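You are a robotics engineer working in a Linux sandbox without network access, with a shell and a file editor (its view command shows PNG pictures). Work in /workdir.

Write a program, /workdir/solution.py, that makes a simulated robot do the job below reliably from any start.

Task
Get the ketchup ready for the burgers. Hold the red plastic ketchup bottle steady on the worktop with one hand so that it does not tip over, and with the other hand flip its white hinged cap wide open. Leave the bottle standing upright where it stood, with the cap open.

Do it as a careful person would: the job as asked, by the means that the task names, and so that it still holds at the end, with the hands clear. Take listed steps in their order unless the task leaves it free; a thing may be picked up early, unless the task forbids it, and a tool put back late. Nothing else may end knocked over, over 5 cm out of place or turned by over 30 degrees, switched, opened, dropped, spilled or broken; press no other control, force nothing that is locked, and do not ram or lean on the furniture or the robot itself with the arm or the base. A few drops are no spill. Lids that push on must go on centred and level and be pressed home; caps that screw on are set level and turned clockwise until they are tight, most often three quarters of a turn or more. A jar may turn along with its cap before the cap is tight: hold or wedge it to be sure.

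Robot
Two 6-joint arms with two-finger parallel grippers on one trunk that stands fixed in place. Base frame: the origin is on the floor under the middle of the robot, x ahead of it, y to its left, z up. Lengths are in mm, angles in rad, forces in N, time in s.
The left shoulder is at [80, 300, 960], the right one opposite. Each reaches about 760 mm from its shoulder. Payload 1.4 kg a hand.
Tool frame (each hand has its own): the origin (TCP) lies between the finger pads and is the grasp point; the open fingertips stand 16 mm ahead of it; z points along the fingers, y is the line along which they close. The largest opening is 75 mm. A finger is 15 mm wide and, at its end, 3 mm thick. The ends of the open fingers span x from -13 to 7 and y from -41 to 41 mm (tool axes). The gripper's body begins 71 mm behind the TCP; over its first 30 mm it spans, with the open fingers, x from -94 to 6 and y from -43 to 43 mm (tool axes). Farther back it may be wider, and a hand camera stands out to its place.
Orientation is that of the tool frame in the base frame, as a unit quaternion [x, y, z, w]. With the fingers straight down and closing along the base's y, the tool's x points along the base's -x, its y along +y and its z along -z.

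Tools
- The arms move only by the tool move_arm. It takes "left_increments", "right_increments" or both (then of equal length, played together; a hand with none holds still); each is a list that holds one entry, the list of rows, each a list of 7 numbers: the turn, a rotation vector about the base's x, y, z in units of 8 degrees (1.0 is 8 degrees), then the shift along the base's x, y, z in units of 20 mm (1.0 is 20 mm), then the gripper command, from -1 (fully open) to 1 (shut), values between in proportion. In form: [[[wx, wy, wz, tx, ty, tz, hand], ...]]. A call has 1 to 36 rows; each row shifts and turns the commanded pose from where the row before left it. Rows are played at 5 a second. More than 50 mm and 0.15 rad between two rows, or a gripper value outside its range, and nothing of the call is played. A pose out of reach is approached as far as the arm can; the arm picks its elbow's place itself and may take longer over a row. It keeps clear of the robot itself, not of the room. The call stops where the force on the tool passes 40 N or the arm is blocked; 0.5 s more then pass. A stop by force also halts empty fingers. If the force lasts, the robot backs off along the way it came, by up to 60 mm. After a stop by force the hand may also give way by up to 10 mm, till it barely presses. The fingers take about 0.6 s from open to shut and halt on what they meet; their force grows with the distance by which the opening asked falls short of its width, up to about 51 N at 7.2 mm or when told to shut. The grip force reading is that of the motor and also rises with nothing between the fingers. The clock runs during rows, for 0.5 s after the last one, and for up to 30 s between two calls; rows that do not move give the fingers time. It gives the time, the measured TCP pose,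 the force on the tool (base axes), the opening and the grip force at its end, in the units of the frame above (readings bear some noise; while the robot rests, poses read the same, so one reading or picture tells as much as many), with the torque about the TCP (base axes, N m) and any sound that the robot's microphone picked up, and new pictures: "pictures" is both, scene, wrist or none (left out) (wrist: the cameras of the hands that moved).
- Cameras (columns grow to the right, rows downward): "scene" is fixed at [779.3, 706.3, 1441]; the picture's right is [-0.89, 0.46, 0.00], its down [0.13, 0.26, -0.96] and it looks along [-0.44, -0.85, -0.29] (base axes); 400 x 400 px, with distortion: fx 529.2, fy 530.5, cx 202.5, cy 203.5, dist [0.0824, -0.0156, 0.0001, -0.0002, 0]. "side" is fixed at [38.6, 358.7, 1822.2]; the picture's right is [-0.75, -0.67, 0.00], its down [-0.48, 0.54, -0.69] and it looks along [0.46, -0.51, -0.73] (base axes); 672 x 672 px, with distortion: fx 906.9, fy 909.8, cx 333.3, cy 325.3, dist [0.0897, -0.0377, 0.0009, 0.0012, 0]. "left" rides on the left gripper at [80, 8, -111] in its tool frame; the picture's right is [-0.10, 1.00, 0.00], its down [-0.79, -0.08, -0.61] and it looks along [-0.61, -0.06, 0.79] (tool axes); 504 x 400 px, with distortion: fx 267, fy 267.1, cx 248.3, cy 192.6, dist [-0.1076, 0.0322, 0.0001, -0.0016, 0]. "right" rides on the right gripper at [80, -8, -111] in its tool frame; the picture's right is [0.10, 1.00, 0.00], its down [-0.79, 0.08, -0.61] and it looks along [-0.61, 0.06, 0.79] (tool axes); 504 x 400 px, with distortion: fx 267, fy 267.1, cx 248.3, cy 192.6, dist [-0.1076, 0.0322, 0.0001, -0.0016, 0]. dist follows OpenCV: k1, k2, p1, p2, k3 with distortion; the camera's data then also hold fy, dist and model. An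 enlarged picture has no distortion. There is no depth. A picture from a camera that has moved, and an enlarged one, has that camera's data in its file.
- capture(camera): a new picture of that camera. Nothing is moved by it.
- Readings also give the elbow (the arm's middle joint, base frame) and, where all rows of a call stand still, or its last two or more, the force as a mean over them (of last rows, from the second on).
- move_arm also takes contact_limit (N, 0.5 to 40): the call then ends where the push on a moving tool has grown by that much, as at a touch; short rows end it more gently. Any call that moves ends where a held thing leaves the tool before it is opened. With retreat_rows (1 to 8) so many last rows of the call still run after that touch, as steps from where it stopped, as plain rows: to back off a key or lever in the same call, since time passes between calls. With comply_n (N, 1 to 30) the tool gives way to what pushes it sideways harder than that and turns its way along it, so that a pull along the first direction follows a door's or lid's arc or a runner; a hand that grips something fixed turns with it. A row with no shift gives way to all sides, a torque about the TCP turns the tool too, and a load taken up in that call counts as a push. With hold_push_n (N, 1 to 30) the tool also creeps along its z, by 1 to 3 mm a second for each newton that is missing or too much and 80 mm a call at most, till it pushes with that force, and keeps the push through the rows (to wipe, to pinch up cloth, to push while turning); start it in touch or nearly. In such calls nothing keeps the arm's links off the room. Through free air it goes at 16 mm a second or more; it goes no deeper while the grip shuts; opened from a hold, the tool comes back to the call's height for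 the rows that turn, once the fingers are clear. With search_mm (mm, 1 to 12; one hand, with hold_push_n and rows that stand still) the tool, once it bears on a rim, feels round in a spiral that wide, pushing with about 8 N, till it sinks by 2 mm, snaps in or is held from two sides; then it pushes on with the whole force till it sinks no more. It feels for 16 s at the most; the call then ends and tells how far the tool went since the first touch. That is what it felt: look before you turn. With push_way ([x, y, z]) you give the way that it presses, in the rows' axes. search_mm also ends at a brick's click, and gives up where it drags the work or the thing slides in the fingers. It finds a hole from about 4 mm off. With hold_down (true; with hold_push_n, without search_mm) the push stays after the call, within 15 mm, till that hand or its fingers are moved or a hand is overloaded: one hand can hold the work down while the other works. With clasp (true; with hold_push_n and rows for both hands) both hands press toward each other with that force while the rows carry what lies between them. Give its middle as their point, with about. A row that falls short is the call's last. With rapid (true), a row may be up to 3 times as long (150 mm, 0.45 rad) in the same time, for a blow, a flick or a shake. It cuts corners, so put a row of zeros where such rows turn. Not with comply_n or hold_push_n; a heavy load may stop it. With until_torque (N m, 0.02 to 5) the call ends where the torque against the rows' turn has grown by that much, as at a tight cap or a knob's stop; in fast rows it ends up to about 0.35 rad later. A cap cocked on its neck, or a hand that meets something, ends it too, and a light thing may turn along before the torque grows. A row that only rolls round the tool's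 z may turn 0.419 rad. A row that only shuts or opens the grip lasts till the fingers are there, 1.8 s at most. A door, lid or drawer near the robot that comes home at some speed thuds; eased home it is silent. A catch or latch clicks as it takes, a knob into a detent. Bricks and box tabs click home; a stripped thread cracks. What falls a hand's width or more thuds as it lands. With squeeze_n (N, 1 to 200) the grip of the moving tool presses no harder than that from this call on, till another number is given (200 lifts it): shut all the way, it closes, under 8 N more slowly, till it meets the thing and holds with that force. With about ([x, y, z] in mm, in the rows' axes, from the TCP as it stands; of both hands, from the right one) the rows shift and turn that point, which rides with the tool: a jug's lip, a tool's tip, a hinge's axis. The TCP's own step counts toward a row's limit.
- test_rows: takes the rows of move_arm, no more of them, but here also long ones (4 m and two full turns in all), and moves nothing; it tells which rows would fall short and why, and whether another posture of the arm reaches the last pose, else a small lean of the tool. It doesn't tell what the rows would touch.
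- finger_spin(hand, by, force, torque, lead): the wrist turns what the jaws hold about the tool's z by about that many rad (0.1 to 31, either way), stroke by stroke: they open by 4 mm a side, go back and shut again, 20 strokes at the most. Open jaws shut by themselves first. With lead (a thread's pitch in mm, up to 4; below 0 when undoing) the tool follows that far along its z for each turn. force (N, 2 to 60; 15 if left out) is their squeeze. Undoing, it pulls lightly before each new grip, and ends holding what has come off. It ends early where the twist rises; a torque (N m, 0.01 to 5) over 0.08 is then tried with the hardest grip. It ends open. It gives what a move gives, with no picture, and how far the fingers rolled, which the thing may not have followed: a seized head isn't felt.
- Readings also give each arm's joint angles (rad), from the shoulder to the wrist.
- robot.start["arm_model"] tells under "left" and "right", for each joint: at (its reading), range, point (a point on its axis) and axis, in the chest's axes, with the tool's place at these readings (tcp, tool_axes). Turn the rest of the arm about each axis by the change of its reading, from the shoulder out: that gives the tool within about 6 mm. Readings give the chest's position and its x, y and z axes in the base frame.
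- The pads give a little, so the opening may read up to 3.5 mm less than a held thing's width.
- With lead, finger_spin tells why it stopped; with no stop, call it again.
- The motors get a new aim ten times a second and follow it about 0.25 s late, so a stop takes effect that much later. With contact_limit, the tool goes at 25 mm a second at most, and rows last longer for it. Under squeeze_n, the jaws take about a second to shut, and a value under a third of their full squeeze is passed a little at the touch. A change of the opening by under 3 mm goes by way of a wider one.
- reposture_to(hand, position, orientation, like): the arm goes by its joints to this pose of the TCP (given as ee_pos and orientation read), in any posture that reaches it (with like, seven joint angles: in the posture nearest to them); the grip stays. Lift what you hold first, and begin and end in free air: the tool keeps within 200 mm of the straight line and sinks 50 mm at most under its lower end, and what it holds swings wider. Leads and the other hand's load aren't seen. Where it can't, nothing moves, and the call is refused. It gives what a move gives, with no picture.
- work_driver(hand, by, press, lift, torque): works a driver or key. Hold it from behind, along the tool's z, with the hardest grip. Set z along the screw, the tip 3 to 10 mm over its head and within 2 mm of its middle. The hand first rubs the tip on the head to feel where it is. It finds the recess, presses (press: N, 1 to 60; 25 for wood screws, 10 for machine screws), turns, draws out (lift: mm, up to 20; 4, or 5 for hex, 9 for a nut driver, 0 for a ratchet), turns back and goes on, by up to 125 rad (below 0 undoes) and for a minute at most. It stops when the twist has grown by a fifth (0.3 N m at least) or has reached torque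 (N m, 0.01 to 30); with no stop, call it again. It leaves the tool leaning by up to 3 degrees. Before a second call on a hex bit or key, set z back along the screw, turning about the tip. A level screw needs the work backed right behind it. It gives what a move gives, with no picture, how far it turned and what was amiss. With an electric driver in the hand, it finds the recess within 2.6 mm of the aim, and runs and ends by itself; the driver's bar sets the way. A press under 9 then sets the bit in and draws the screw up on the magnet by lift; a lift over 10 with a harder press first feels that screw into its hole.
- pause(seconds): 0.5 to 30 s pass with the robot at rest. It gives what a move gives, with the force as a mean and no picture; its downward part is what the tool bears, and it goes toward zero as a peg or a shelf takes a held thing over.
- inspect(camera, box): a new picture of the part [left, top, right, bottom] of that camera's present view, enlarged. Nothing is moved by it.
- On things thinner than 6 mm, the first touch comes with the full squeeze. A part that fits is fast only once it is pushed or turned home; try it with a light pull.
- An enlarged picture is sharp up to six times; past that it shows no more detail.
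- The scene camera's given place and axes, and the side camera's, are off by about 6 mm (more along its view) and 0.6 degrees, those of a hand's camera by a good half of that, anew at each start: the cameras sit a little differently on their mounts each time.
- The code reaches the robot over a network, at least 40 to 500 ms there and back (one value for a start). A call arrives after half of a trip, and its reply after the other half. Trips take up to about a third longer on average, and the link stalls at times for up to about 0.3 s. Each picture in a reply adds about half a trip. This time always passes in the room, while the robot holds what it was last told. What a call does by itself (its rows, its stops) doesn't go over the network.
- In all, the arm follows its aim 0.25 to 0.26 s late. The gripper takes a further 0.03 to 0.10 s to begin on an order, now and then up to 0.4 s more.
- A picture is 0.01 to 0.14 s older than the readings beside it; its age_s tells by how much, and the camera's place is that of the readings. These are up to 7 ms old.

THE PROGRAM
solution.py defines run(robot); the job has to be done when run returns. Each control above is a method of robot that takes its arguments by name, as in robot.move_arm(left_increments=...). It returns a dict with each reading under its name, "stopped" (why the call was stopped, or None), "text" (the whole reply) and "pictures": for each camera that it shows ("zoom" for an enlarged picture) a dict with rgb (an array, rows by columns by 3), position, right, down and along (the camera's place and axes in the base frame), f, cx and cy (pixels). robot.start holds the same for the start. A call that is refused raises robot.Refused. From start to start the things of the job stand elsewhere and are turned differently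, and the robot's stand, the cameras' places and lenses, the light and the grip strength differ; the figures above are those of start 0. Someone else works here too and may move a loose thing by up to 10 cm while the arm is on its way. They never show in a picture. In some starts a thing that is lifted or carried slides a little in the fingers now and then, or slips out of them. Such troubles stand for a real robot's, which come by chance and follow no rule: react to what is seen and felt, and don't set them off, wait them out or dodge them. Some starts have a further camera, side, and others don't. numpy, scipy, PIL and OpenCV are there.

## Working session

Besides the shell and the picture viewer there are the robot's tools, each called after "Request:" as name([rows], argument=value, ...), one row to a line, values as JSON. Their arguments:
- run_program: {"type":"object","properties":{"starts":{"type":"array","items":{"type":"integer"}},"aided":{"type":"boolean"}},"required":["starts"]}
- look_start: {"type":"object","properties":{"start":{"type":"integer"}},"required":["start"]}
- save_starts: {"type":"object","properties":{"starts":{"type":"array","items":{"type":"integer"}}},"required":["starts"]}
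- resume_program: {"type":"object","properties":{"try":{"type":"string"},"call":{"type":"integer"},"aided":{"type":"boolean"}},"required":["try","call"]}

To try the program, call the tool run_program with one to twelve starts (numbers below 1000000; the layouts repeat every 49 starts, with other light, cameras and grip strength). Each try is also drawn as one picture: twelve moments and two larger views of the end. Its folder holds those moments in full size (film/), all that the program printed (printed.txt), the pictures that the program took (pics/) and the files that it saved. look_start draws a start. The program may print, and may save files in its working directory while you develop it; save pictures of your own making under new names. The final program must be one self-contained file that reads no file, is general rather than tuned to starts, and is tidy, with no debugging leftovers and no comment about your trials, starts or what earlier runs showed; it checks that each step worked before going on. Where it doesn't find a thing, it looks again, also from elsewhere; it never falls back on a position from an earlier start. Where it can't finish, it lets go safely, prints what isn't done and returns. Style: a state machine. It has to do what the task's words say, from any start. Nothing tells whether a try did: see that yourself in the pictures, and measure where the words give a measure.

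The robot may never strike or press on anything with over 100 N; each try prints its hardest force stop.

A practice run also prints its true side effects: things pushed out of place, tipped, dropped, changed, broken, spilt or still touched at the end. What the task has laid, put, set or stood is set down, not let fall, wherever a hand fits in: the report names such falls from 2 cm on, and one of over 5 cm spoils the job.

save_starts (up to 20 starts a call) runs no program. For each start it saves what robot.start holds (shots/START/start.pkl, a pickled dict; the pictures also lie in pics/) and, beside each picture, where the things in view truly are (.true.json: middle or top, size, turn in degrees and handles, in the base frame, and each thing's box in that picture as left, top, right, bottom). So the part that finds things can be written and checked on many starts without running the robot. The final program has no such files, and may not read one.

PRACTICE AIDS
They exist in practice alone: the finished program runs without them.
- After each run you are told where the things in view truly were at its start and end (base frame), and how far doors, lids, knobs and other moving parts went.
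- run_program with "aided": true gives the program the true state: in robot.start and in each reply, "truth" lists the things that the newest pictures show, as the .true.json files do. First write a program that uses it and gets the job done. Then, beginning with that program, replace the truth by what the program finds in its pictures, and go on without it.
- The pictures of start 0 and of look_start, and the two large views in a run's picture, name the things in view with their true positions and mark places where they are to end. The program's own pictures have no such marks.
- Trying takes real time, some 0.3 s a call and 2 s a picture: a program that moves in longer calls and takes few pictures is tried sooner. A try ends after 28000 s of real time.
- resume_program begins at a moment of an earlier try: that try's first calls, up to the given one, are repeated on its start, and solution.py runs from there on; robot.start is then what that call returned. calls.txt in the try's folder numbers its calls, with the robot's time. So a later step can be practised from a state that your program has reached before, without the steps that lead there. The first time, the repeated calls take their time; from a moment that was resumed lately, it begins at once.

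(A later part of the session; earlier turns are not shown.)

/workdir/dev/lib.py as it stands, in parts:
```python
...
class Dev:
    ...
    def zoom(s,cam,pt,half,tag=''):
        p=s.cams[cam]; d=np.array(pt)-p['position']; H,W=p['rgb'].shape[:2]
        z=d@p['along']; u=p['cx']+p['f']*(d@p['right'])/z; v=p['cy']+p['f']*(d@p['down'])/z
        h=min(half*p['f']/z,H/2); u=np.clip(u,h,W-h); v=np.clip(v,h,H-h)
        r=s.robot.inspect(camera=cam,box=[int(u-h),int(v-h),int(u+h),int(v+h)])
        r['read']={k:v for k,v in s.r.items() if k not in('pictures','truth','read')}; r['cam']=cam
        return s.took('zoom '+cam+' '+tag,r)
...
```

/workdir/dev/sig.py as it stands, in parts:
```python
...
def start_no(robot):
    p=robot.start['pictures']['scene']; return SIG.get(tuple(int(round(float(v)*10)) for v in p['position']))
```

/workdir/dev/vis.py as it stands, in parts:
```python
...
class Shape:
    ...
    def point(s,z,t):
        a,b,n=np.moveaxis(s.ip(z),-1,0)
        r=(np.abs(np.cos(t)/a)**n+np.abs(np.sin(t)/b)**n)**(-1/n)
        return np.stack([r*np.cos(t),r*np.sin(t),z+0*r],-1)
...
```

View /workdir/pics/a.png

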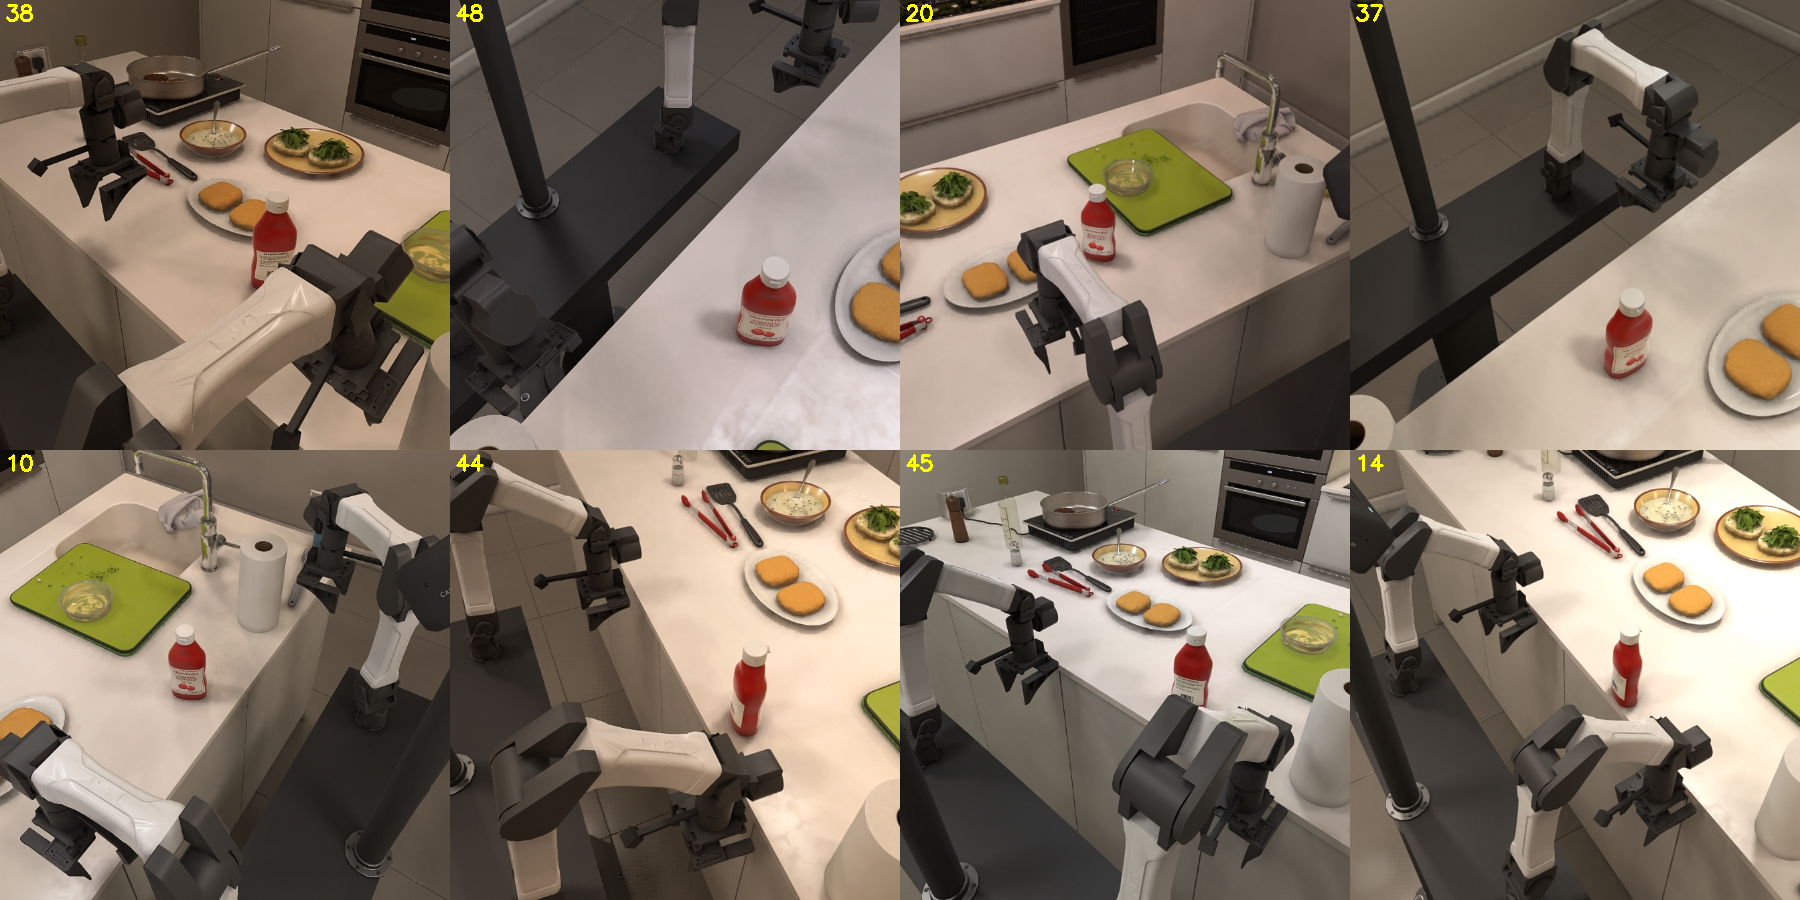

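```bash
mkdir -p /workdir/src && cd /workdir/src && cat > a_head.py <<'EOF'
"""Hold the ketchup bottle with one hand and flip its cap wide open with the other.

Lengths are in mm, angles in degrees, forces in N. The bottle's own frame has its origin in the
middle of the foot, x along the broad side, z up, the cap's tab toward -y and its hinge toward +y.
"""
from collections import Counter
from enum import Enum, auto
from typing import NamedTuple

import cv2
import numpy as np
from scipy.interpolate import PchipInterpolator
from scipy.ndimage import map_coordinates
from scipy.spatial.transform import Rotation

UP = np.array([0.0, 0.0, 1.0])


# ---------------------------------------------------------------- geometry

def unit(v):
    return v / (np.linalg.norm(v, axis=-1, keepdims=True) + 1e-12)


def dot(a, b):
    return (a * b).sum(-1)


def wrap(angle):
    return (angle + 180) % 360 - 180


def level(heading):
    return np.array([np.cos(np.radians(heading)), np.sin(np.radians(heading)), 0.0])


def heading_of(v):
    return np.degrees(np.arctan2(v[1], v[0]))


def turned(axis, angle):
    return Rotation.from_euler(axis, angle, degrees=True).as_matrix()


def tool_axes(heading, pitch, roll=0.0):
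    """Axes of a hand that points along heading and pitch degrees below the level."""
    return Rotation.from_euler("ZYZ", [heading, 90 + pitch, roll], degrees=True).as_matrix()


class Pose(NamedTuple):
    place: np.ndarray
    axes: np.ndarray

    def out(self, points):
        return np.asarray(points, float) @ self.axes.T + self.place

    def into(self, points):
        return (np.asarray(points, float) - self.place) @ self.axes

    @property
    def yaw(self):
        return heading_of(self.axes[:, 0])

EOF
cat > b_vision.py <<'EOF'

# ---------------------------------------------------------------- the bottle's shape

# height, half width, half depth and squareness of the body's cross-sections
SECTIONS = np.array([
    [0, 36.0, 23.0, 2.6], [5, 40.3, 24.9, 2.65], [20, 40.6, 25.7, 2.65], [40, 40.8, 26.2, 2.65],
    [60, 38.7, 25.6, 2.65], [75, 37.5, 25.1, 2.65], [90, 39.4, 25.6, 2.65],
    [110, 40.8, 25.9, 2.65], [128, 40.0, 25.3, 2.65], [140, 35.3, 22.3, 2.65],
    [152, 29.0, 19.8, 2.5], [165, 22.2, 19.8, 2.2], [175, 17.6, 17.8, 2.0], [182, 16.8, 16.8, 2.0]])
SECTION_AT = PchipInterpolator(SECTIONS[:, 0], SECTIONS[:, 1:])
# side (sign of y), lower edge, upper edge and share of the width; the larger is under the tab
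LABELS = ((-1, 25.5, 112.0, 0.949), (1, 30.0, 98.9, 0.880))
CAP_RADIUS = 20.0
COLLAR_FOOT = 181.0
HINGE = np.array([0.0, 20.0, 197.0])
LID_THICKNESS = 8.0


def skin(z, bearing):
    a, b, n = np.moveaxis(SECTION_AT(z), -1, 0)
    r = (np.abs(np.cos(bearing) / a) ** n + np.abs(np.sin(bearing) / b) ** n) ** (-1 / n)
    return np.stack([r * np.cos(bearing), r * np.sin(bearing), z + 0 * r], -1)


def skin_and_normal(z, bearing):
    p = skin(z, bearing)
    return p, unit(np.cross(skin(z, bearing + 1e-3) - p, skin(z + 0.05, bearing) - p))


def label_span(z, share):
    a, b, n = np.moveaxis(SECTION_AT(z), -1, 0)
    return np.arctan2(a * share, b * (1 - share ** n) ** (1 / n))


def border_lines():
    """Points where the red ends on the skin, with normal, tangent and the way out of the red."""
    lines = [(np.full(56, 2.0), np.linspace(-np.pi, np.pi, 56, endpoint=False), -1, 0)]
    for side, low, high, share in LABELS:
        z, across = np.linspace(low + 3, high - 3, 24), np.linspace(-0.95, 0.95, 24)
        middle = side * np.pi / 2
        lines += [(z, middle + s * label_span(z, share), 0, -s) for s in (1, -1)]
        lines += [(np.full(24, h), middle + across * label_span(h, share), s, 0)
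                  for h, s in ((low, 1), (high, -1))]
    parts = []
    for z, bearing, rise, swing in lines:
        p, normal = skin_and_normal(z, bearing)
        out = skin(z + 0.1 * rise, bearing + 0.002 * swing) - p
        parts.append([p, normal, np.gradient(p, axis=0), out])
    return np.concatenate(parts, axis=1)


SKIN = skin_and_normal(np.arange(3, COLLAR_FOOT, 2.0)[:, None], np.linspace(0, 2 * np.pi, 121)[None])
BORDERS = border_lines()


def red_outline(eye):
    """Edges of the red as seen from eye (bottle frame): points and the way out of the red."""
    p, n = SKIN
    facing = dot(eye - p, n)
    i, j = np.nonzero(facing[:, :-1] * facing[:, 1:] < 0)
    share = (facing[i, j] / (facing[i, j] - facing[i, j + 1]))[:, None]
    rim, rim_out = (a[i, j] + share * (a[i, j + 1] - a[i, j]) for a in (p, n))
    bare = np.ones(len(rim), bool)
    for side, low, high, width in LABELS:
        bearing = np.abs(np.arctan2(rim[:, 0], side * rim[:, 1]))
        bare &= ((rim[:, 2] < low - 2) | (rim[:, 2] > high + 2)
                 | (bearing > label_span(rim[:, 2], width) + 0.25))

    p, n, tangent, out = BORDERS
    view = unit(eye - p)
    across = np.cross(tangent, view)
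    across *= np.sign(dot(across, out))[:, None]
    shown = dot(unit(view[:, :2]), unit(n[:, :2])) > 0.3
    points, ways = np.vstack([rim[bare], p[shown]]), np.vstack([rim_out[bare], across[shown]])

    radius = SECTIONS[-1, 1]
    if eye[2] > COLLAR_FOOT:
        radius = CAP_RADIUS
        rise = (COLLAR_FOOT - points[:, 2:]) / (eye[2] - points[:, 2:])
        clear = np.linalg.norm((points + (eye - points) * rise)[:, :2], axis=1) > radius + 1.5
        points, ways = points[clear], ways[clear]
    bearing = np.arctan2(eye[1], eye[0]) + np.linspace(-0.85, 0.85, 30)
    collar = np.c_[radius * np.cos(bearing), radius * np.sin(bearing), np.full(30, COLLAR_FOOT)]
    across = np.cross(np.gradient(collar, axis=0), eye - collar)
    return np.vstack([points, collar]), unit(np.vstack([ways, across * np.sign(across[:, 2:])]))


# ---------------------------------------------------------------- seeing

RED = 0.24  # least (R - G) / (R + G + B) of the bottle's plastic


def sample(image, uv):
    return map_coordinates(image, [uv[..., 1], uv[..., 0]], order=1, mode="nearest")


class View:
    """A picture with its camera."""

    def __init__(self, picture):
        self.rgb = picture["rgb"]
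        self.eye = np.array(picture["position"], float)
        self.axes = np.array([picture["right"], picture["down"], picture["along"]], float)
        self.focal = np.array([picture["f"], picture.get("fy", picture["f"])])
        self.centre = np.array([picture["cx"], picture["cy"]])
        self.dist = np.array(picture.get("dist", np.zeros(5)), float)
        self.size = np.array(self.rgb.shape[1::-1])
        smooth = cv2.GaussianBlur(self.rgb.astype(np.float32), (0, 0), 0.8)
        self.red = smooth[..., 0] - 1.25 * smooth[..., 1]
        self.redness = (smooth[..., 0] - smooth[..., 1]) / (smooth.sum(2) + 20)

    def project(self, points):
        q = (np.asarray(points) - self.eye) @ self.axes.T
        x, y = np.moveaxis(q[..., :2] / np.maximum(q[..., 2:], 1), -1, 0)
        k1, k2, p1, p2, k3 = self.dist
        r2 = np.minimum(x * x + y * y, 2.5)
        k = 1 + r2 * (k1 + r2 * (k2 + r2 * k3))
        bent = [x * k + 2 * p1 * x * y + p2 * (r2 + 2 * x * x),
                y * k + 2 * p2 * x * y + p1 * (r2 + 2 * y * y)]
        return np.stack(bent, -1) * self.focal + self.centre

    def rays(self, uv):
        flat = (np.asarray(uv, float).reshape(-1, 1, 2) - self.centre) / self.focal
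        xy = cv2.undistortPoints(flat, np.eye(3), self.dist).reshape(-1, 2)
        return unit(np.c_[xy, np.ones(len(xy))] @ self.axes)

    def scale(self, points):
        """Pixels to the mm at these points."""
        return self.focal[0] / np.maximum((points - self.eye) @ self.axes[2], 1)

    def inside(self, uv, margin=3):
        return ((uv > margin) & (uv < self.size - 1 - margin)).all(-1)


def red_edge_offsets(view, points, ways, reach):
    """Seek the end of the red along each way: offset in mm, way in the picture, whether found."""
    uv, scale = view.project(points), view.scale(points)
    tangent = view.project(points + 0.2 * np.cross(ways, unit(points - view.eye))) - uv
    across = unit(np.c_[tangent[:, 1], -tangent[:, 0]])
    across *= np.sign(dot(across, view.project(points + 0.2 * ways) - uv))[:, None]
    span = int(reach * np.median(scale) + 2)
    steps = np.arange(-span - 4, span + 4.01, 0.5)
    track = uv[:, None] + across[:, None] * steps[None, :, None]
    red, redness = sample(view.red, track), sample(view.redness, track)
    steps, track = steps[8:-8], track[:, 8:-8]
    drop, before, after = red[:, 6:-10] - red[:, 10:-6], redness[:, 2:-14], redness[:, 14:-2]
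    deeper = sample(view.redness, track - (across * 3 * scale[:, None])[:, None])
    edge = ((np.maximum(deeper, before) > 0.22) & (before > 0.14) & (drop > 5)
            & (after < np.minimum(0.6 * before, 0.25)) & view.inside(track))
    row = np.arange(len(points))
    best = np.argmax(np.where(edge, drop, -1) * (1 - 0.4 * np.abs(steps) / span), 1)
    found = edge[row, best] & (best > 0) & (best < len(steps) - 1)
    best = np.clip(best, 1, len(steps) - 2)
    a, b, c = drop[row, best - 1], drop[row, best], drop[row, best + 1]
    pixels = steps[best] + 0.5 * np.clip((a - c) / (2 * np.minimum(a - 2 * b + c, -1e-6)), -1, 1)
    return pixels / scale, across, found


def shown_outline(view, bottle, above):
    points, ways = red_outline(bottle.into(view.eye))
    keep = (points[:, 2] >= above) & view.inside(view.project(bottle.out(points)))
    return bottle.out(points[keep]), ways[keep] @ bottle.axes.T


def fit_bottle(view, bottle, doubt, reaches=(8, 8, 6, 4, 3, 2, 1.5, 1.5), above=0.0):
    """Lay the bottle's outline on the red edges; gives its pose and the share of edges that fit.

    doubt is how far the given pose may be off: shift, tilt and yaw.
    """
    shift, tilt, yaw = doubt
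    stiffness = 1 / np.r_[[shift] * 3, np.radians([tilt, tilt, yaw])] ** 2
    pivot = np.array([0, 0, (above + COLLAR_FOOT) / 2])
    total = np.zeros(6)
    for reach in reaches:
        points, ways = shown_outline(view, bottle, above)
        if len(points) < 30:
            return bottle, 0.0
        offsets, across, found = red_edge_offsets(view, points, ways, reach)
        if found.sum() < 15:
            return bottle, 0.0
        middle, uv = bottle.out(pivot), view.project(points)
        slope = np.stack([dot(view.project(points + 0.1 * e) - uv, across) for e in np.eye(3)], 1)
        slope *= 10 / view.scale(points)[:, None]
        jacobian, offsets = np.c_[slope, np.cross(points - middle, slope)][found], offsets[found]
        prior, step = stiffness * reach ** 2, np.zeros(6)
        for width in (0.6, 0.6, 0.25, 0.25, 0.25, 0.25):
            weighed = jacobian.T / (1 + ((offsets - jacobian @ step) / (reach * width)) ** 2) ** 2
            step = np.linalg.solve(weighed @ jacobian + np.diag(prior),
                                   weighed @ offsets - prior * total)
        total += step
        axes = Rotation.from_rotvec(step[3:]).as_matrix() @ bottle.axes
        bottle = Pose(middle + step[:3] - axes @ pivot, axes)
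    return bottle, np.sum(np.abs(offsets - jacobian @ step) < 0.8) / len(points)


def slide_bottle(view, bottle, span, above=0.0):
    """Shift the bottle, across the view mostly, to where its outline best encloses red."""
    points, ways = (a[::3] for a in shown_outline(view, bottle, above))
    if len(points) < 10:
        return bottle
    ahead = unit(points.mean(0) - view.eye)
    aside = unit(np.cross(ahead, UP))
    steps = np.arange(-span, span + 0.1, 3)
    grid = np.array(np.meshgrid(steps, steps, [-0.3 * span, 0, 0.3 * span])).reshape(3, -1).T
    shifts = grid @ np.array([aside, np.cross(aside, ahead), ahead])
    mask = cv2.GaussianBlur((view.redness > RED).astype(np.float32), (0, 0), 1.5)
    inner, outer = (view.project(points + s * ways + shifts[:, None]) for s in (-3, 3))
    score = (sample(mask, inner) - sample(mask, outer)) * (view.inside(inner) & view.inside(outer))
    return Pose(bottle.place + shifts[np.argmax(score.sum(1))], bottle.axes)


def red_things(view):
    """Where a bottle would stand for each of the largest red patches that has its proportions."""
    mask = (view.redness > RED).astype(np.uint8)
    count, patch, stats, _ = cv2.connectedComponentsWithStats(mask)
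    left, top, width, height, area = stats.T
    places = []
    for k in 1 + np.argsort(-area[1:])[:3]:
        if area[k] < 100:
            break
        # a label may cut the red in two, so patches in line with this one belong to it
        rows, columns = np.nonzero(mask & (area[patch] > 0.03 * area[k]))
        rays, own = view.rays(np.c_[columns, rows]), patch[rows, columns] == k
        ahead = unit(rays[own].mean(0) * [1, 1, 0])
        aside, rise = rays @ np.cross(UP, ahead) / (rays @ ahead), rays[:, 2] / (rays @ ahead)
        breadth = np.ptp(aside[own])
        own |= (np.abs(aside) < 0.7 * breadth) & (np.abs(rise - rise[own].mean()) < 2.2 * breadth)
        low, high = np.percentile(rise[own], [0.2, 99.8])
        distance = (COLLAR_FOOT - 30 * low) / (high - low + 1e-6)
        if 35 < breadth * distance < 120:
            places.append(view.eye + distance * ahead + low * (distance - 30) * UP)
    return places


def find_bottle(view, tilt):
    """Seek the bottle in the whole view; gives (pose, share) for both ways round, or nothing."""
    doubt = (30, tilt, 25)
    for place in red_things(view):
        tries = [fit_bottle(view, Pose(place, turned("z", yaw)), doubt, (16, 12, 8, 6, 4, 2.5, 1.5))
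                 for yaw in range(0, 360, 30)]
        best = max(tries, key=lambda t: t[1])[0]
        both = [fit_bottle(view, Pose(best.place, best.axes @ turned("z", half)), doubt)
                for half in (0, 180)]
        if max(share for _, share in both) > 0.45:
            return sorted(both, key=lambda t: -t[1])
    return []

EOF
cat > ../t_find.py <<'EOF'
import pickle,json,glob,sys,time
exec(open('src/a_head.py').read()+open('src/b_vision.py').read())
np.set_printoptions(suppress=True,precision=0,linewidth=200)
for s in range(int(sys.argv[1]),int(sys.argv[2])):
    r=pickle.load(open(f'shots/{s}/start.pkl','rb')); T={}
    for f in glob.glob(f'shots/{s}/pics/*.true.json'):
        for t in json.load(open(f))['things']: T[t['name']]=t
    b=T['tomato ketchup bottle']; o=[]
    for c in ('scene','side'):
        if c not in r['pictures']: continue
        t=time.time(); F=find_bottle(View(r['pictures'][c]),1); t=time.time()-t
        o+=[c,'NONE'] if not F else [c,F[0][0].place-[*b['centre'][:2],910],'yaw %.0f'%wrap(F[0][0].yaw-b['yaw']),'%.2f %.2f'%(F[0][1],F[1][1])]
    print(s,*o,'%.1fs'%t)
EOF
cd .. && export OMP_NUM_THREADS=1 && (python3 t_find.py 0 25 > /tmp/o1 & python3 t_find.py 25 49 > /tmp/o2; wait; cat /tmp/o1 /tmp/o2)
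```

```text
0 scene [ 7. -9.  8.] yaw 0 0.68 0.44 side [ 13.   1. -11.] yaw 1 0.69 0.60 0.3s
1 scene [  2. -22. -12.] yaw 1 0.81 0.61 side [ 28.   7. -22.] yaw -1 0.59 0.51 0.3s
2 scene NONE side NONE 0.7s
3 scene [  5. -20.   5.] yaw 1 0.77 0.60 side NONE 0.0s
4 scene [ 1.  1. -1.] yaw 0 0.55 0.42 side [10.  5. -8.] yaw 0 0.70 0.46 0.3s
5 scene [ 1.  4. -2.] yaw 2 0.64 0.26 side NONE 0.5s
6 scene NONE side NONE 0.5s
7 scene [-7. -1.  4.] yaw 2 0.60 0.53 side [ 10. -10. -11.] yaw -2 0.88 0.48 0.3s
8 scene [-15.   1.   9.] yaw -1 0.64 0.44 side NONE 0.8s
9 scene NONE side [ 11.  13. -11.] yaw 0 0.73 0.53 0.3s
10 scene NONE side NONE 0.7s
11 scene [-8.  1.  3.] yaw -1 0.84 0.46 side NONE 0.5s
12 scene [-17. -15.   4.] yaw -2 0.85 0.50 side NONE 0.7s
13 scene NONE side NONE 0.6s
14 scene [-17.   1. -19.] yaw -1 0.57 0.32 side [ 31.  41. -49.] yaw -176 0.46 0.45 0.3s
15 scene [-8. -0. -1.] yaw 2 0.59 0.54 side [ 4.  1. -8.] yaw -0 0.62 0.46 0.3s
16 scene NONE side [15.  1. -6.] yaw -1 0.74 0.55 0.3s
17 scene [-2.  8. -2.] yaw -7 0.54 0.43 side NONE 0.7s
18 scene [ 3. 13. -4.] yaw -2 0.70 0.61 side [ 12.  23. -23.] yaw -1 0.68 0.50 0.3s
19 scene NONE side NONE 0.5s
20 scene NONE side NONE 0.5s
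21 scene NONE side NONE 0.5s
22 scene [-9. -1.  1.] yaw 2 0.96 0.55 side [-9. -0.  2.] yaw -0 0.68 0.60 0.3s
23 scene [-0. -7.  8.] yaw 0 0.63 0.47 side NONE 0.7s
24 scene NONE side NONE 0.8s
25 scene [4. 5. 1.] yaw -1 0.60 0.47 side NONE 0.5s
26 scene NONE side NONE 0.8s
27 scene [ -1. -14.   4.] yaw 0 0.66 0.62 side NONE 0.8s
28 scene [-8.  2.  0.] yaw -1 0.96 0.53 side [  8.  -5. -17.] yaw 0 0.70 0.68 0.3s
29 scene [-3. -4.  7.] yaw -2 0.81 0.48 side [  5. -20.  -9.] yaw 0 0.84 0.43 0.3s
30 scene [-2. -2.  2.] yaw 1 0.66 0.45 side NONE 0.8s
31 scene NONE side [-8. -4. -9.] yaw -1 0.89 0.59 0.3s
32 scene [-2.  2. -0.] yaw -3 0.56 0.42 side NONE 0.3s
33 scene [ 1.  1. -7.] yaw -2 0.81 0.45 side NONE 0.7s
34 scene [ 3. 16. -6.] yaw -1 0.62 0.56 side NONE 0.7s
35 scene [-10.  -1.   5.] yaw 0 0.70 0.58 side NONE 0.7s
36 scene [-5. -7.  5.] yaw -1 0.77 0.61 side NONE 0.5s
37 scene [14. -3.  5.] yaw -0 0.80 0.49 side NONE 0.7s
38 scene NONE side NONE 0.3s
39 scene [8. 3. 5.] yaw 0 0.67 0.62 side [ 14.  -2. -19.] yaw -1 0.74 0.51 0.3s
40 scene [ 15. -30.  -6.] yaw -2 0.66 0.47 side NONE 0.5s
41 scene [ -5.   3. -20.] yaw -1 0.74 0.54 side NONE 0.5s
42 scene NONE side [ 6. -1. -4.] yaw -2 0.86 0.50 0.3s
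43 scene [-6. -3.  0.] yaw -0 0.87 0.73 side [ 15.  -2. -17.] yaw -0 0.90 0.62 0.3s
44 scene [ 9. -4. -7.] yaw 1 0.67 0.46 side [10.  5. -6.] yaw 0 0.73 0.68 0.3s
45 scene NONE side NONE 0.0s
46 scene [ 6. -0.  3.] yaw 2 0.66 0.57 side [-4.  7. -2.] yaw 1 0.65 0.55 0.3s
47 scene NONE side NONE 0.7s
48 scene [ -2. -15.   3.] yaw -1 0.79 0.53 side NONE 0.5s
```

```bash
cd /workdir && cat > t_find2.py <<'EOF'
import pickle,json,glob,sys,time
exec(open('src/a_head.py').read()+open('src/b_vision.py').read())
np.set_printoptions(suppress=True,precision=0,linewidth=200)
ims=[]
for s in (2,3,6,10,13,19,20,21,24,26,38,45):
    r=pickle.load(open(f'shots/{s}/start.pkl','rb')); T={}
    for f in glob.glob(f'shots/{s}/pics/*.true.json'):
        for t in json.load(open(f))['things']: T[t['name']]=t
    b=T['tomato ketchup bottle']; o=[]; t=np.array([*b['centre'][:2],910])
    for c in ('scene','side'):
        v=View(r['pictures'][c]); B=Pose(t,turned('z',b['yaw'])); B,sc=fit_bottle(v,slide_bottle(v,B,30),(30,1,20))
        o+=[c,*[p-t for p in red_things(v)],'%.2f'%sc]
        u,w=v.project(B.out([0,0,100])).astype(int); im=v.rgb[:,:,::-1].copy(); im[v.redness>RED,0]=200
        im=cv2.copyMakeBorder(im,100,100,100,100,0)[w:w+200,u+40:u+160]; ims.append(cv2.resize(im,None,fx=1.25,fy=1.25))
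    print(s,*o)
cv2.imwrite('pics/a.png',np.vstack([np.hstack(ims[:12]),np.hstack(ims[12:])]))
EOF
python3 t_find2.py
```

```text
2 scene [ 175.  390. -117.] 0.43 side [  59.   82. -146.] [ 264.  647. -169.] [ 501.  964. -571.] 0.69
3 scene [  2. -81. -24.] 0.76 side 0.53
6 scene 0.42 side [ 189. -123. -321.] [  523.  -340. -1121.] 0.60
10 scene [  78. -157.  -26.] [ 258. -636. -217.] [ 59. -90. -11.] 0.44 side [  53.  -63. -105.] [ 144. -177. -295.] [ 349. -416. -707.] 0.74
13 scene [  10.  310. -126.] [  74. 1144. -628.] 0.64 side [  33. -107.  -76.] [  49. -155. -113.] 0.71
19 scene [-107. -249.  -89.] [-340. -838. -392.] 0.65 side [ 65.  72. -87.] [  86.  112. -133.] 0.74
20 scene [ 37. -95. -34.] [  94. -240. -125.] 0.72 side [112. -58. -96.] [ 238. -127. -232.] 0.67
21 scene 0.51 side [ 65.  70. -67.] [ 118.  126. -132.] 0.51
24 scene 0.40 side [  80.  -39. -117.] [ 230. -117. -390.] [ 424. -206. -736.] 0.54
26 scene 0.50 side [ 33.  62. -80.] [ 107.  198. -313.] [ 170.  638. -148.] 0.75
38 scene [-84. -72. -62.] [-141. -124. -119.] 0.63 side [ 66.  71. -71.] 0.63
45 scene [-124.   16.  -55.] [-675.  124. -371.] 0.91 side 0.54
```

View /workdir/pics/a.png

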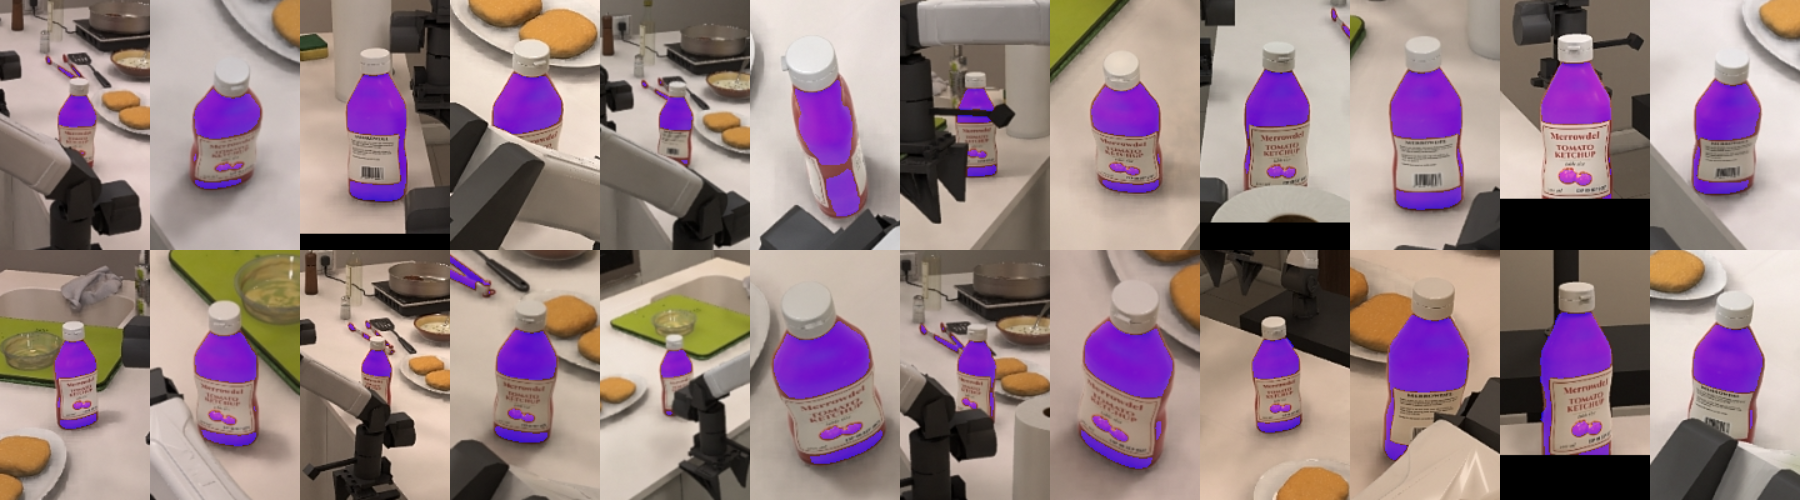

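```bash
cd /workdir && python3 - <<'EOF'
s=open('src/b_vision.py').read()
i=s.index('def red_things')
s=s[:i]+'''def red_patches(view):
    """For the largest red patches: level direction, breadth and rise of the top (as slopes)."""
    _, patch, stats, _ = cv2.connectedComponentsWithStats((view.redness > RED).astype(np.uint8))
    area = stats[:, cv2.CC_STAT_AREA]
    for k in 1 + np.argsort(-area[1:])[:3]:
        if area[k] >= 100:
            rays = view.rays(np.argwhere(patch == k)[:, ::-1])
            ahead = unit(rays.mean(0) * [1, 1, 0])
            aside, rise = np.array([np.cross(UP, ahead), UP]) @ rays.T / (rays @ ahead)
            yield ahead, np.ptp(aside) + 3 / view.focal[0], rise.max()


def find_bottle(view, tilt):
    """Seek the bottle in the whole view; gives (pose, share) for both ways round, or nothing."""
    doubt = (100, tilt, 25)
    for ahead, breadth, rise in red_patches(view):
        tries = []
        for yaw in range(0, 360, 20):
            axes = turned("z", yaw)
            distance = np.ptp(SKIN[0] @ axes.T @ np.cross(UP, ahead)) / breadth
            guess = Pose(view.eye + distance * (ahead + rise * UP) - COLLAR_FOOT * UP, axes)
            tries.append(fit_bottle(view, guess, doubt, (14, 10, 8, 6, 4, 2.5, 1.5)))
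        best = max(tries, key=lambda t: t[1])[0]
        both = [fit_bottle(view, Pose(best.place, best.axes @ turned("z", half)), doubt)
                for half in (0, 180)]
        if max(share for _, share in both) > GOOD_FIT:
            return sorted(both, key=lambda t: -t[1])
    return []

'''
s=s.replace("of the bottle's plastic\n","of the bottle's plastic\nGOOD_FIT = 0.42  # least share of the outline that has to lie on red edges\n")
open('src/b_vision.py','w').write(s)
EOF
export OMP_NUM_THREADS=1 && (python3 t_find.py 0 25 > /tmp/o1 & python3 t_find.py 25 49 > /tmp/o2; wait; cat /tmp/o1 /tmp/o2 | tr -d '.' | sed 's/  */ /g')
```

```text
0 scene [ 7 -9 8] yaw 0 068 044 side [12 2 -9] yaw 1 069 061 05s
1 scene [ 2 -21 -11] yaw 1 081 061 side [15 -2 -8] yaw -1 072 054 05s
2 scene [ 13 15 -15] yaw -0 045 036 side [ 4 7 -14] yaw -1 069 047 05s
3 scene [ 5 -19 5] yaw 1 077 062 side [ -2 3 -10] yaw -1 053 042 05s
4 scene [ 1 1 -1] yaw 0 064 043 side [ 9 6 -6] yaw 0 070 049 05s
5 scene [ 1 2 -1] yaw 1 064 039 side [ 1 17 -19] yaw 0 050 039 05s
6 scene NONE side [ 1 -2 -1] yaw 0 060 051 04s
7 scene [-3 -1 6] yaw 2 067 056 side [ 7 -3 -4] yaw -1 091 045 05s
8 scene [-12 2 11] yaw -1 065 046 side [ 9 10 -4] yaw 0 089 059 05s
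9 scene [ 4 0 -4] yaw 1 073 043 side [ 8 10 -8] yaw 0 075 051 04s
10 scene [18 -8 14] yaw -1 043 034 side [ 2 4 -5] yaw 1 074 039 04s
11 scene [-8 0 3] yaw -1 083 052 side [ 6 -1 -3] yaw 0 069 042 06s
12 scene [-17 -15 4] yaw -2 087 049 side [ 10 -13 -8] yaw -1 057 042 05s
13 scene [-5 3 11] yaw -0 063 042 side [ 2 -2 -4] yaw 1 071 062 05s
14 scene [-12 2 -17] yaw -2 056 046 side [ 2 4 -3] yaw -0 075 062 04s
15 scene [-8 -0 -1] yaw 2 056 051 side [ 3 0 -8] yaw -0 064 064 04s
16 scene [ 2 5 -1] yaw 0 060 035 side [13 2 -3] yaw -1 079 051 05s
17 scene [-2 7 -2] yaw -7 054 044 side [ 7 5 -8] yaw -1 070 045 04s
18 scene [ 3 11 -2] yaw -2 069 059 side [ 8 17 -15] yaw -0 075 060 04s
19 scene [-8 -3 -8] yaw -2 066 042 side [12 3 -7] yaw -1 074 062 05s
20 scene [ 1 -15 12] yaw 1 072 053 side [18 -7 -2] yaw 1 068 046 05s
21 scene [ 30 1 -28] yaw -2 050 041 side [ 7 8 -4] yaw 0 051 037 04s
22 scene [-9 -1 1] yaw 2 095 054 side [-10 -1 3] yaw -0 068 061 05s
23 scene [-0 -7 8] yaw 0 062 054 side [ 1 9 -2] yaw -1 076 051 05s
24 scene [ 42 -31 -32] yaw 3 050 037 side [ 5 -4 2] yaw 1 054 038 05s
25 scene [4 5 1] yaw -1 058 046 side [ -1 -7 -19] yaw 0 060 038 06s
26 scene NONE side [2 9 4] yaw 0 075 048 05s
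27 scene [ -1 -14 4] yaw 0 065 061 side [ 3 -7 -2] yaw -1 065 039 05s
28 scene [-8 2 0] yaw -1 096 053 side [-0 5 -4] yaw -174 070 069 05s
29 scene [-3 -4 7] yaw -2 081 048 side [ 4 -19 -7] yaw 0 083 052 05s
30 scene [-2 -2 2] yaw 1 066 045 side [ 2 9 -3] yaw -0 056 041 05s
31 scene [ 13 -5 -15] yaw 2 049 039 side [-8 -3 -9] yaw -1 090 058 05s
32 scene [0 1 1] yaw -1 059 045 side [ 3 -12 -6] yaw -1 084 064 04s
33 scene [ 1 1 -7] yaw -2 080 045 side [ 6 -2 -1] yaw -0 070 041 05s
34 scene [ 4 16 -5] yaw -1 062 052 side [17 -7 -4] yaw 0 055 041 04s
35 scene [-10 -1 5] yaw 0 070 059 side [ 4 -2 -6] yaw -0 072 044 05s
36 scene [-5 -7 5] yaw -1 077 061 side [-2 14 -9] yaw 1 064 041 05s
37 scene [14 -3 6] yaw -0 078 046 side [-2 11 -9] yaw -0 073 041 05s
38 scene [-14 -7 -0] yaw 0 064 042 side [-4 9 1] yaw -1 063 059 05s
39 scene [7 3 5] yaw 2 061 060 side [ 11 -4 -14] yaw -1 076 050 04s
40 scene [ 11 -23 -2] yaw -2 067 046 side [-4 -8 -6] yaw -1 063 038 05s
41 scene [ -5 5 -19] yaw -1 075 053 side [ 11 -20 -31] yaw -1 063 038 04s
42 scene [-4 7 -5] yaw 173 070 070 side [ 6 -1 -3] yaw -2 085 050 04s
43 scene [-6 -3 0] yaw -0 087 071 side [ 14 -3 -15] yaw -0 090 060 04s
44 scene [ 9 -4 -7] yaw 1 067 047 side [10 4 -5] yaw 0 074 068 04s
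45 scene [ 3 5 -7] yaw -2 091 053 side [ 5 8 -2] yaw 1 055 051 05s
46 scene [ 6 -1 3] yaw 1 066 058 side [-1 6 2] yaw 1 069 056 05s
47 scene [ 4 -6 -2] yaw 2 073 047 side [ 22 -29 -14] yaw -2 067 045 04s
48 scene [ -2 -14 4] yaw -1 079 054 side [ 1 -4 9] yaw 0 067 037 05s
```

```bash
cd /workdir && python3 - <<'EOF'
s=open('src/b_vision.py').read()
i=s.index('def find_bottle')
s=s[:i]+'''def half_turn(bottle):
    return Pose(bottle.place, bottle.axes @ turned("z", 180))


def tab_evidence(view, bottle):
    """Above zero if the taller label, which is under the tab, lies where this pose has it."""
    evidence = 0.0
    for side in (-1, 1):
        bearing = side * np.pi / 2 + np.linspace(-0.9, 0.9, 19)
        p, n = skin_and_normal(np.array([[102.5], [104.0], [105.5]]), bearing[None])
        uv = view.project(bottle.out(p))
        weight = np.maximum(dot(unit(bottle.into(view.eye) - p), n) - 0.15, 0) * view.inside(uv)
        evidence += side * np.mean(weight * np.sign(sample(view.redness, uv) - RED))
    return evidence


def find_bottle(view, tilt):
    """Seek the bottle in the whole view; gives its pose or None."""
    doubt = (100, tilt, 25)
    for ahead, breadth, rise in red_patches(view):
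        tries = []
        for yaw in range(0, 360, 20):
            axes = turned("z", yaw)
            distance = np.ptp(SKIN[0] @ axes.T @ np.cross(UP, ahead)) / breadth
            guess = Pose(view.eye + distance * (ahead + rise * UP) - COLLAR_FOOT * UP, axes)
            tries.append(fit_bottle(view, guess, doubt, (14, 10, 8, 6, 4, 2.5, 1.5)))
        bottle = max(tries, key=lambda t: t[1])[0]
        if tab_evidence(view, bottle) < 0:
            bottle = half_turn(bottle)
        bottle, share = fit_bottle(view, bottle, doubt)
        if share > GOOD_FIT:
            return bottle
    return None


def fingertip_ray(view, guess):
    """Ray to the dark fingertip that should show near the point guess."""
    corner = view.project(guess).astype(int) - 22
    crop = view.rgb[corner[1]:corner[1] + 47, corner[0]:corner[0] + 44]
    grey = cv2.resize(crop, None, fx=8, fy=8, interpolation=cv2.INTER_CUBIC).mean(2)
    grey = cv2.GaussianBlur(grey, (0, 0), 3)
    dark = grey < (np.percentile(grey, 4) + np.median(grey[:160])) / 2
    patch = cv2.connectedComponents(dark.astype(np.uint8))[1]
    rows, columns = np.nonzero(patch == 1 + np.bincount(patch[-1], minlength=2)[1:].argmax())
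    tip = np.array([columns[rows < rows.min() + 16].mean() + 0.5, rows.min()])
    return view.rays(corner + tip / 8 - 0.5)[0]


def box_around(view, point, radius):
    """The part of the view that shows radius mm around point."""
    half = int(min(radius * view.scale(point), view.size.min() / 2))
    u, v = np.clip(view.project(point), half, view.size - half).astype(int).tolist()
    return [u - half, v - half, u + half, v + half]

'''
open('src/b_vision.py','w').write(s)
EOF
cat > src/c_arm.py <<'EOF'

# ---------------------------------------------------------------- the arms

FULL_OPENING = 75.0
UPPER_ARM, FOREARM, WRIST_LINK = 264.0, 252.0, 74.0
WRIST_IN_TOOL = np.array([-44.0, 0.0, -166.3])


class Arm:
    """One arm with its camera, and the bottle's pose as that arm's own readings have it."""

    def __init__(self, robot, side, readings):
        self.robot, self.side, self.readings = robot, side, readings
        self.base = np.array([60.0, 300.0 if side == "left" else -300.0, 960.0])
        self.opening = FULL_OPENING
        self.lean = np.eye(3)  # turns the orientation that is read into the true one
        self.mount = np.zeros(3)  # where the camera truly sits, from its given place (tool axes)
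        self.bottle = None

    @property
    def pose(self):
        axes = Rotation.from_quat(self.readings[self.side + "_orientation"]).as_matrix()
        return Pose(np.array(self.readings[self.side + "_ee_pos"], float), self.lean @ axes)

    @property
    def width(self):
        return self.readings[self.side + "_grip_width"]

    def strain(self, pose):
        """Near 0 where the arm takes this pose with ease, from 1 on where it is at a limit."""
        wrist, ahead = pose.out(WRIST_IN_TOOL), pose.axes[:, 2]
        outward = unit((wrist - self.base) * [1, 1, 0])
        link = unit(dot(ahead, outward) * outward + ahead[2] * UP)
        span = wrist - WRIST_LINK * link - self.base - 20 * outward
        length = np.linalg.norm(span)
        cosine = (FOREARM ** 2 + length ** 2 - UPPER_ARM ** 2) / (2 * FOREARM * length)
        forearm = np.arctan2(span[2], dot(span, outward)) - np.arccos(np.clip(cosine, -1, 1))
        bend = np.degrees(forearm - np.arctan2(link[2], dot(link, outward))) - 14
        aside = abs(wrap(heading_of(ahead) - heading_of(outward)))
        return max((length - 460) / 50, (abs(bend) - 55) / 30, (aside - 45) / 40, 0.0)

    def play(self, steps, **options):
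        """Play rows given as (turn, shift); gives why the call was stopped, or None."""
        grip = float(np.clip(1 - 2 * self.opening / FULL_OPENING, -1, 1))
        rows = [np.r_[np.asarray(turn) / 8, np.asarray(shift) / 20, grip].tolist()
                for turn, shift in steps]
        reply = self.robot.move_arm(**{self.side + "_increments": [rows]}, **options)
        self.readings.update(reply)
        return reply["stopped"]

    def grip(self, opening, rows=1, **options):
        self.opening = opening
        return self.play([(np.zeros(3), np.zeros(3))] * rows, **options)

    def way_to(self, goal):
        pose = self.pose
        turn = Rotation.from_matrix(goal.axes @ pose.axes.T).as_rotvec(degrees=True)
        return turn, goal.place - pose.place

    def move(self, goal, step=25.0, **options):
        turn, shift = self.way_to(goal)
        rows = int(min(36, 1 + max(np.linalg.norm(shift) / step, np.linalg.norm(turn) / 6)))
        return self.play([(turn / rows, shift / rows)] * rows, **options)

    def settle(self, goal, within=1.5, tries=4, step=15.0):
        """The joints are soft, so the rest of the way is asked for again till the hand is there."""
        for _ in range(tries):
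            self.move(goal, step)
            if np.linalg.norm(goal.place - self.pose.place) < within:
                break
        return np.linalg.norm(goal.place - self.pose.place)

    def corrected(self, picture):
        view, pose = View(picture), self.pose
        view.eye = pose.out(self.mount) + self.lean @ (view.eye - pose.place)
        view.axes = view.axes @ self.lean.T
        return view

    def look(self):
        return self.corrected(self.robot.capture(camera=self.side)["pictures"][self.side])

    def look_closer(self, view, point, radius):
        reply = self.robot.inspect(camera=self.side, box=box_around(view, point, radius))
        return self.corrected(reply["pictures"]["zoom"])

    def learn_mount(self, view):
        """Place the camera so that the fingertips show where they are."""
        pose, total, moment = self.pose, np.zeros((3, 3)), np.zeros(3)
        for side in (-1, 1):
            tip = pose.out([6.1, side * (self.width / 2 + 1.95), 16])
            ray = fingertip_ray(view, tip)
            across = np.eye(3) - np.outer(ray, ray)
            total += across
            moment += across @ (tip - view.eye)
        shift = np.linalg.lstsq(total, moment, rcond=None)[0] @ pose.axes
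        if np.linalg.norm(shift) < 15:
            self.mount = self.mount + shift

    def learn_lean(self, bottle):
        """The bottle stands upright, so the tilt that it shows is the hand's own."""
        tilt = Rotation.align_vectors([UP], [bottle.axes[:, 2]])[0].as_matrix()
        hand = self.pose.place
        self.lean = tilt @ self.lean
        self.bottle = Pose(hand + tilt @ (bottle.place - hand), tilt @ bottle.axes)

    def at(self, back, height, heading, pitch, aside=0.0, roll=0.0):
        """Pose of the hand that points along heading (bottle frame), back mm short of the axis."""
        place = height * UP - back * level(heading) + aside * level(heading + 90)
        return Pose(self.bottle.out(place), self.bottle.axes @ tool_axes(heading, pitch, roll))

EOF
cat > src/z_log.py <<'EOF'

# ---- development harness
import pickle
np.set_printoptions(suppress=True,precision=1,linewidth=200)
class Logged:
    def __init__(s,robot): s._r=robot; s.start=robot.start; s.Refused=robot.Refused; s.log=[('start',{},robot.start)]; s.T={}; s.last={}; s.note(robot.start); s.T0=dict(s.T)
    def note(s,r):
        s.last.update({k:v for k,v in r.items() if k!='pictures'})
        for t in r.get('truth') or []: s.T[t['name'].split()[-1]]=t
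    def __getattr__(s,n):
        def f(**kw):
            r=getattr(s._r,n)(**kw); s.log.append((n,kw,r)); s.note(r)
            if r.get('stopped') and 'held thing' not in r['stopped']: print('   STOP call',len(s.log)-1,r['stopped'][:110])
            return r
        return f
    def save(s): pickle.dump(s.log,open('out.pkl','wb'))
def I(v): return str([int(round(float(x))) for x in v]).replace(' ','')
EOF
cat > src/x_base.py <<'EOF'
def track(arm,span=30,doubt=(15,4,6),above=0,zoom=None,lean=True):
    v=arm.look(); b=slide_bottle(v,arm.bottle,span,above) if span else arm.bottle
    b,sh=fit_bottle(v,b,doubt,above=above)
    if zoom:
        v=arm.look_closer(v,b.out([0,0,zoom[0]]),zoom[1]); b,sh=fit_bottle(v,b,doubt,(4,3,2,1.5,1.5),above)
    old=arm.bottle.into(arm.pose.place)
    if lean: arm.learn_lean(b)
    else: arm.bottle=b
    if VERB: print('  see',arm.side[0],I(arm.bottle.into(arm.pose.place)),'d',arm.bottle.into(arm.pose.place)-old,'yaw %.1f'%b.yaw,'lean',Rotation.from_matrix(arm.lean).as_rotvec(degrees=True),'%.2f'%sh)
    return sh
VERB=True
class X:
    def __init__(s,robot):
        s.robot=robot; s.rd=dict(robot.start); s.arms=[Arm(robot,k,s.rd) for k in ('left','right')]
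    def start(s,delta,hz=62):
        robot=s.robot; b=robot.T['bottle']; s.c=np.array([*b['centre'][:2],910.]); s.scene=View(robot.start['pictures']['scene'])
        for a in s.arms:
            a.learn_mount(a.corrected(robot.start['pictures'][a.side]))
            p=a.pose; h0=heading_of(p.place-a.base); h1=heading_of(s.c-a.base)
            a.move(Pose(np.r_[p.place[:2],max(p.place[2],1000)]-20*level(h0),p.axes),40)
            for h in (h0,h1): a.move(Pose(a.base+215*level(h)+130*UP,tool_axes(h,35)),40)
            v=a.look(); f=find_bottle(v,5); v=a.look_closer(v,f.out([0,0,100]),140); f=find_bottle(v,5); a.learn_lean(f)
            if VERB: print(a.side,I(a.bottle.place-s.c),'yaw %.0f'%wrap(f.yaw-b['yaw']),'ev %.2f'%tab_evidence(v,f),'mount',a.mount)
            if abs(wrap(f.yaw-b['yaw']))>90: a.bottle=half_turn(a.bottle)
        h=(b['yaw']+90)%180-90; s.hb=hb=h-b['yaw']; s.hold,s.lid=s.arms if h<0 else s.arms[::-1]; s.H=H=hb+(delta if h<0 else -delta)
        A,B=s.hold,s.lid
        print('holder',A.side,'gamma %.0f'%wrap(H-90),'strain %.1f %.1f'%(A.strain(A.at(12,hz,hb,25)),B.strain(B.at(0,180,H,20))))
        A.move(A.at(130,115,hb,30)); track(A,40)
        A.settle(A.at(80,hz+12,hb,25),3,2); track(A,20)
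        A.settle(A.at(12,hz,hb,25)); track(A,0,(5,1,2))
        A.settle(A.at(12,hz,hb,25))
        B.opening=56; B.move(B.at(110,190,H,28)); track(B,40)
        B.settle(B.at(55,185,H,22),3,2); track(B,20,(10,2,3),100,(150,70))
    def brief(s,tag,pic=True):
        r=s.robot; stop=(r.last.get('stopped') or '')[11:16]; click='CLICK' if 'click' in s.rd['text'] else ''
        if pic: r.inspect(camera='scene',box=box_around(s.scene,s.c+200*UP,70))
        b,l=r.T['bottle'],r.T['lid']; B=s.lid; p=B.bottle.into(B.pose.place)@turned('z',s.H)
        print('  ',tag,'#%d'%(len(r.log)-1),'b',I(np.array(b['centre'])-s.c-98*UP),'piv',I(np.array(l['pivot'])-r.T0['lid']['pivot']),b.get('top_z','rigid'),'LID',l['now'],'loc',I(p),'w %.1f %.0f'%(B.width,s.rd[B.side+'_grasp_force']),'wh',s.hold.width,click); return l['now']
def run(robot):
    r=Logged(robot)
    try: exp(X(r),start_no(robot))
    finally: r.save()
EOF
cat > src/x_1.py <<'EOF'
def exp(x,no):
    z,back={26:(180,0),75:(174,0),33:(180,8),34:(174,8),0:(180,0),19:(174,0),11:(180,8),30:(174,8)}[no]
    x.start(90); A,B,H=x.hold,x.lid,x.H; print('z',z,'back',back)
    def near(): return track(B,0,(3,.5,1),135,(170,50),False)
    B.settle(B.at(back,z+6,H,22)); near(); x.brief('rigid')
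    A.grip(0,squeeze_n=25)
    for k in range(2):
        B.opening=56; B.settle(B.at(back,z,H,22)); near(); B.settle(B.at(back,z,H,22))
        B.grip(0,squeeze_n=200); x.brief('pinch')
        B.play([(np.zeros(3),15*UP)]*6); x.brief('pull')
        B.grip(56); a=x.brief('let go')
        if a>10: break
EOF
cat > mk2.sh <<'EOF'
#!/bin/bash
cat src/a_head.py src/b_vision.py src/c_arm.py src/z_log.py dev/sig.py src/x_base.py src/$1.py > solution.py
EOF
chmod +x mk2.sh; ./mk2.sh x_1; python3 -c "import scipy;print(scipy.__version__)"; python3 - <<'EOF'
import pickle
exec(open('/workdir/solution.py').read())
M=[]
for s in range(60):
    r=pickle.load(open(f'/workdir/shots/{s}/start.pkl','rb'))
    for k in ('left','right'):
        a=Arm(None,k,r); a.learn_mount(a.corrected(r['pictures'][k])); M.append(a.mount)
M=np.array(M); print(M.mean(0),M.std(0),np.sort(np.linalg.norm(M,axis=1))[[0,1,2,-3,-2,-1]])
print(Rotation.align_vectors([UP],[unit(np.array([.1,0.1,1]))])[0].as_rotvec(degrees=True))
EOF
```

```text
1.16.1
[0.1 0.1 0.1] [3.  2.3 3.7] [ 0.   0.   0.  11.4 11.8 12.2]
[ 5.7 -5.7  0. ]
```

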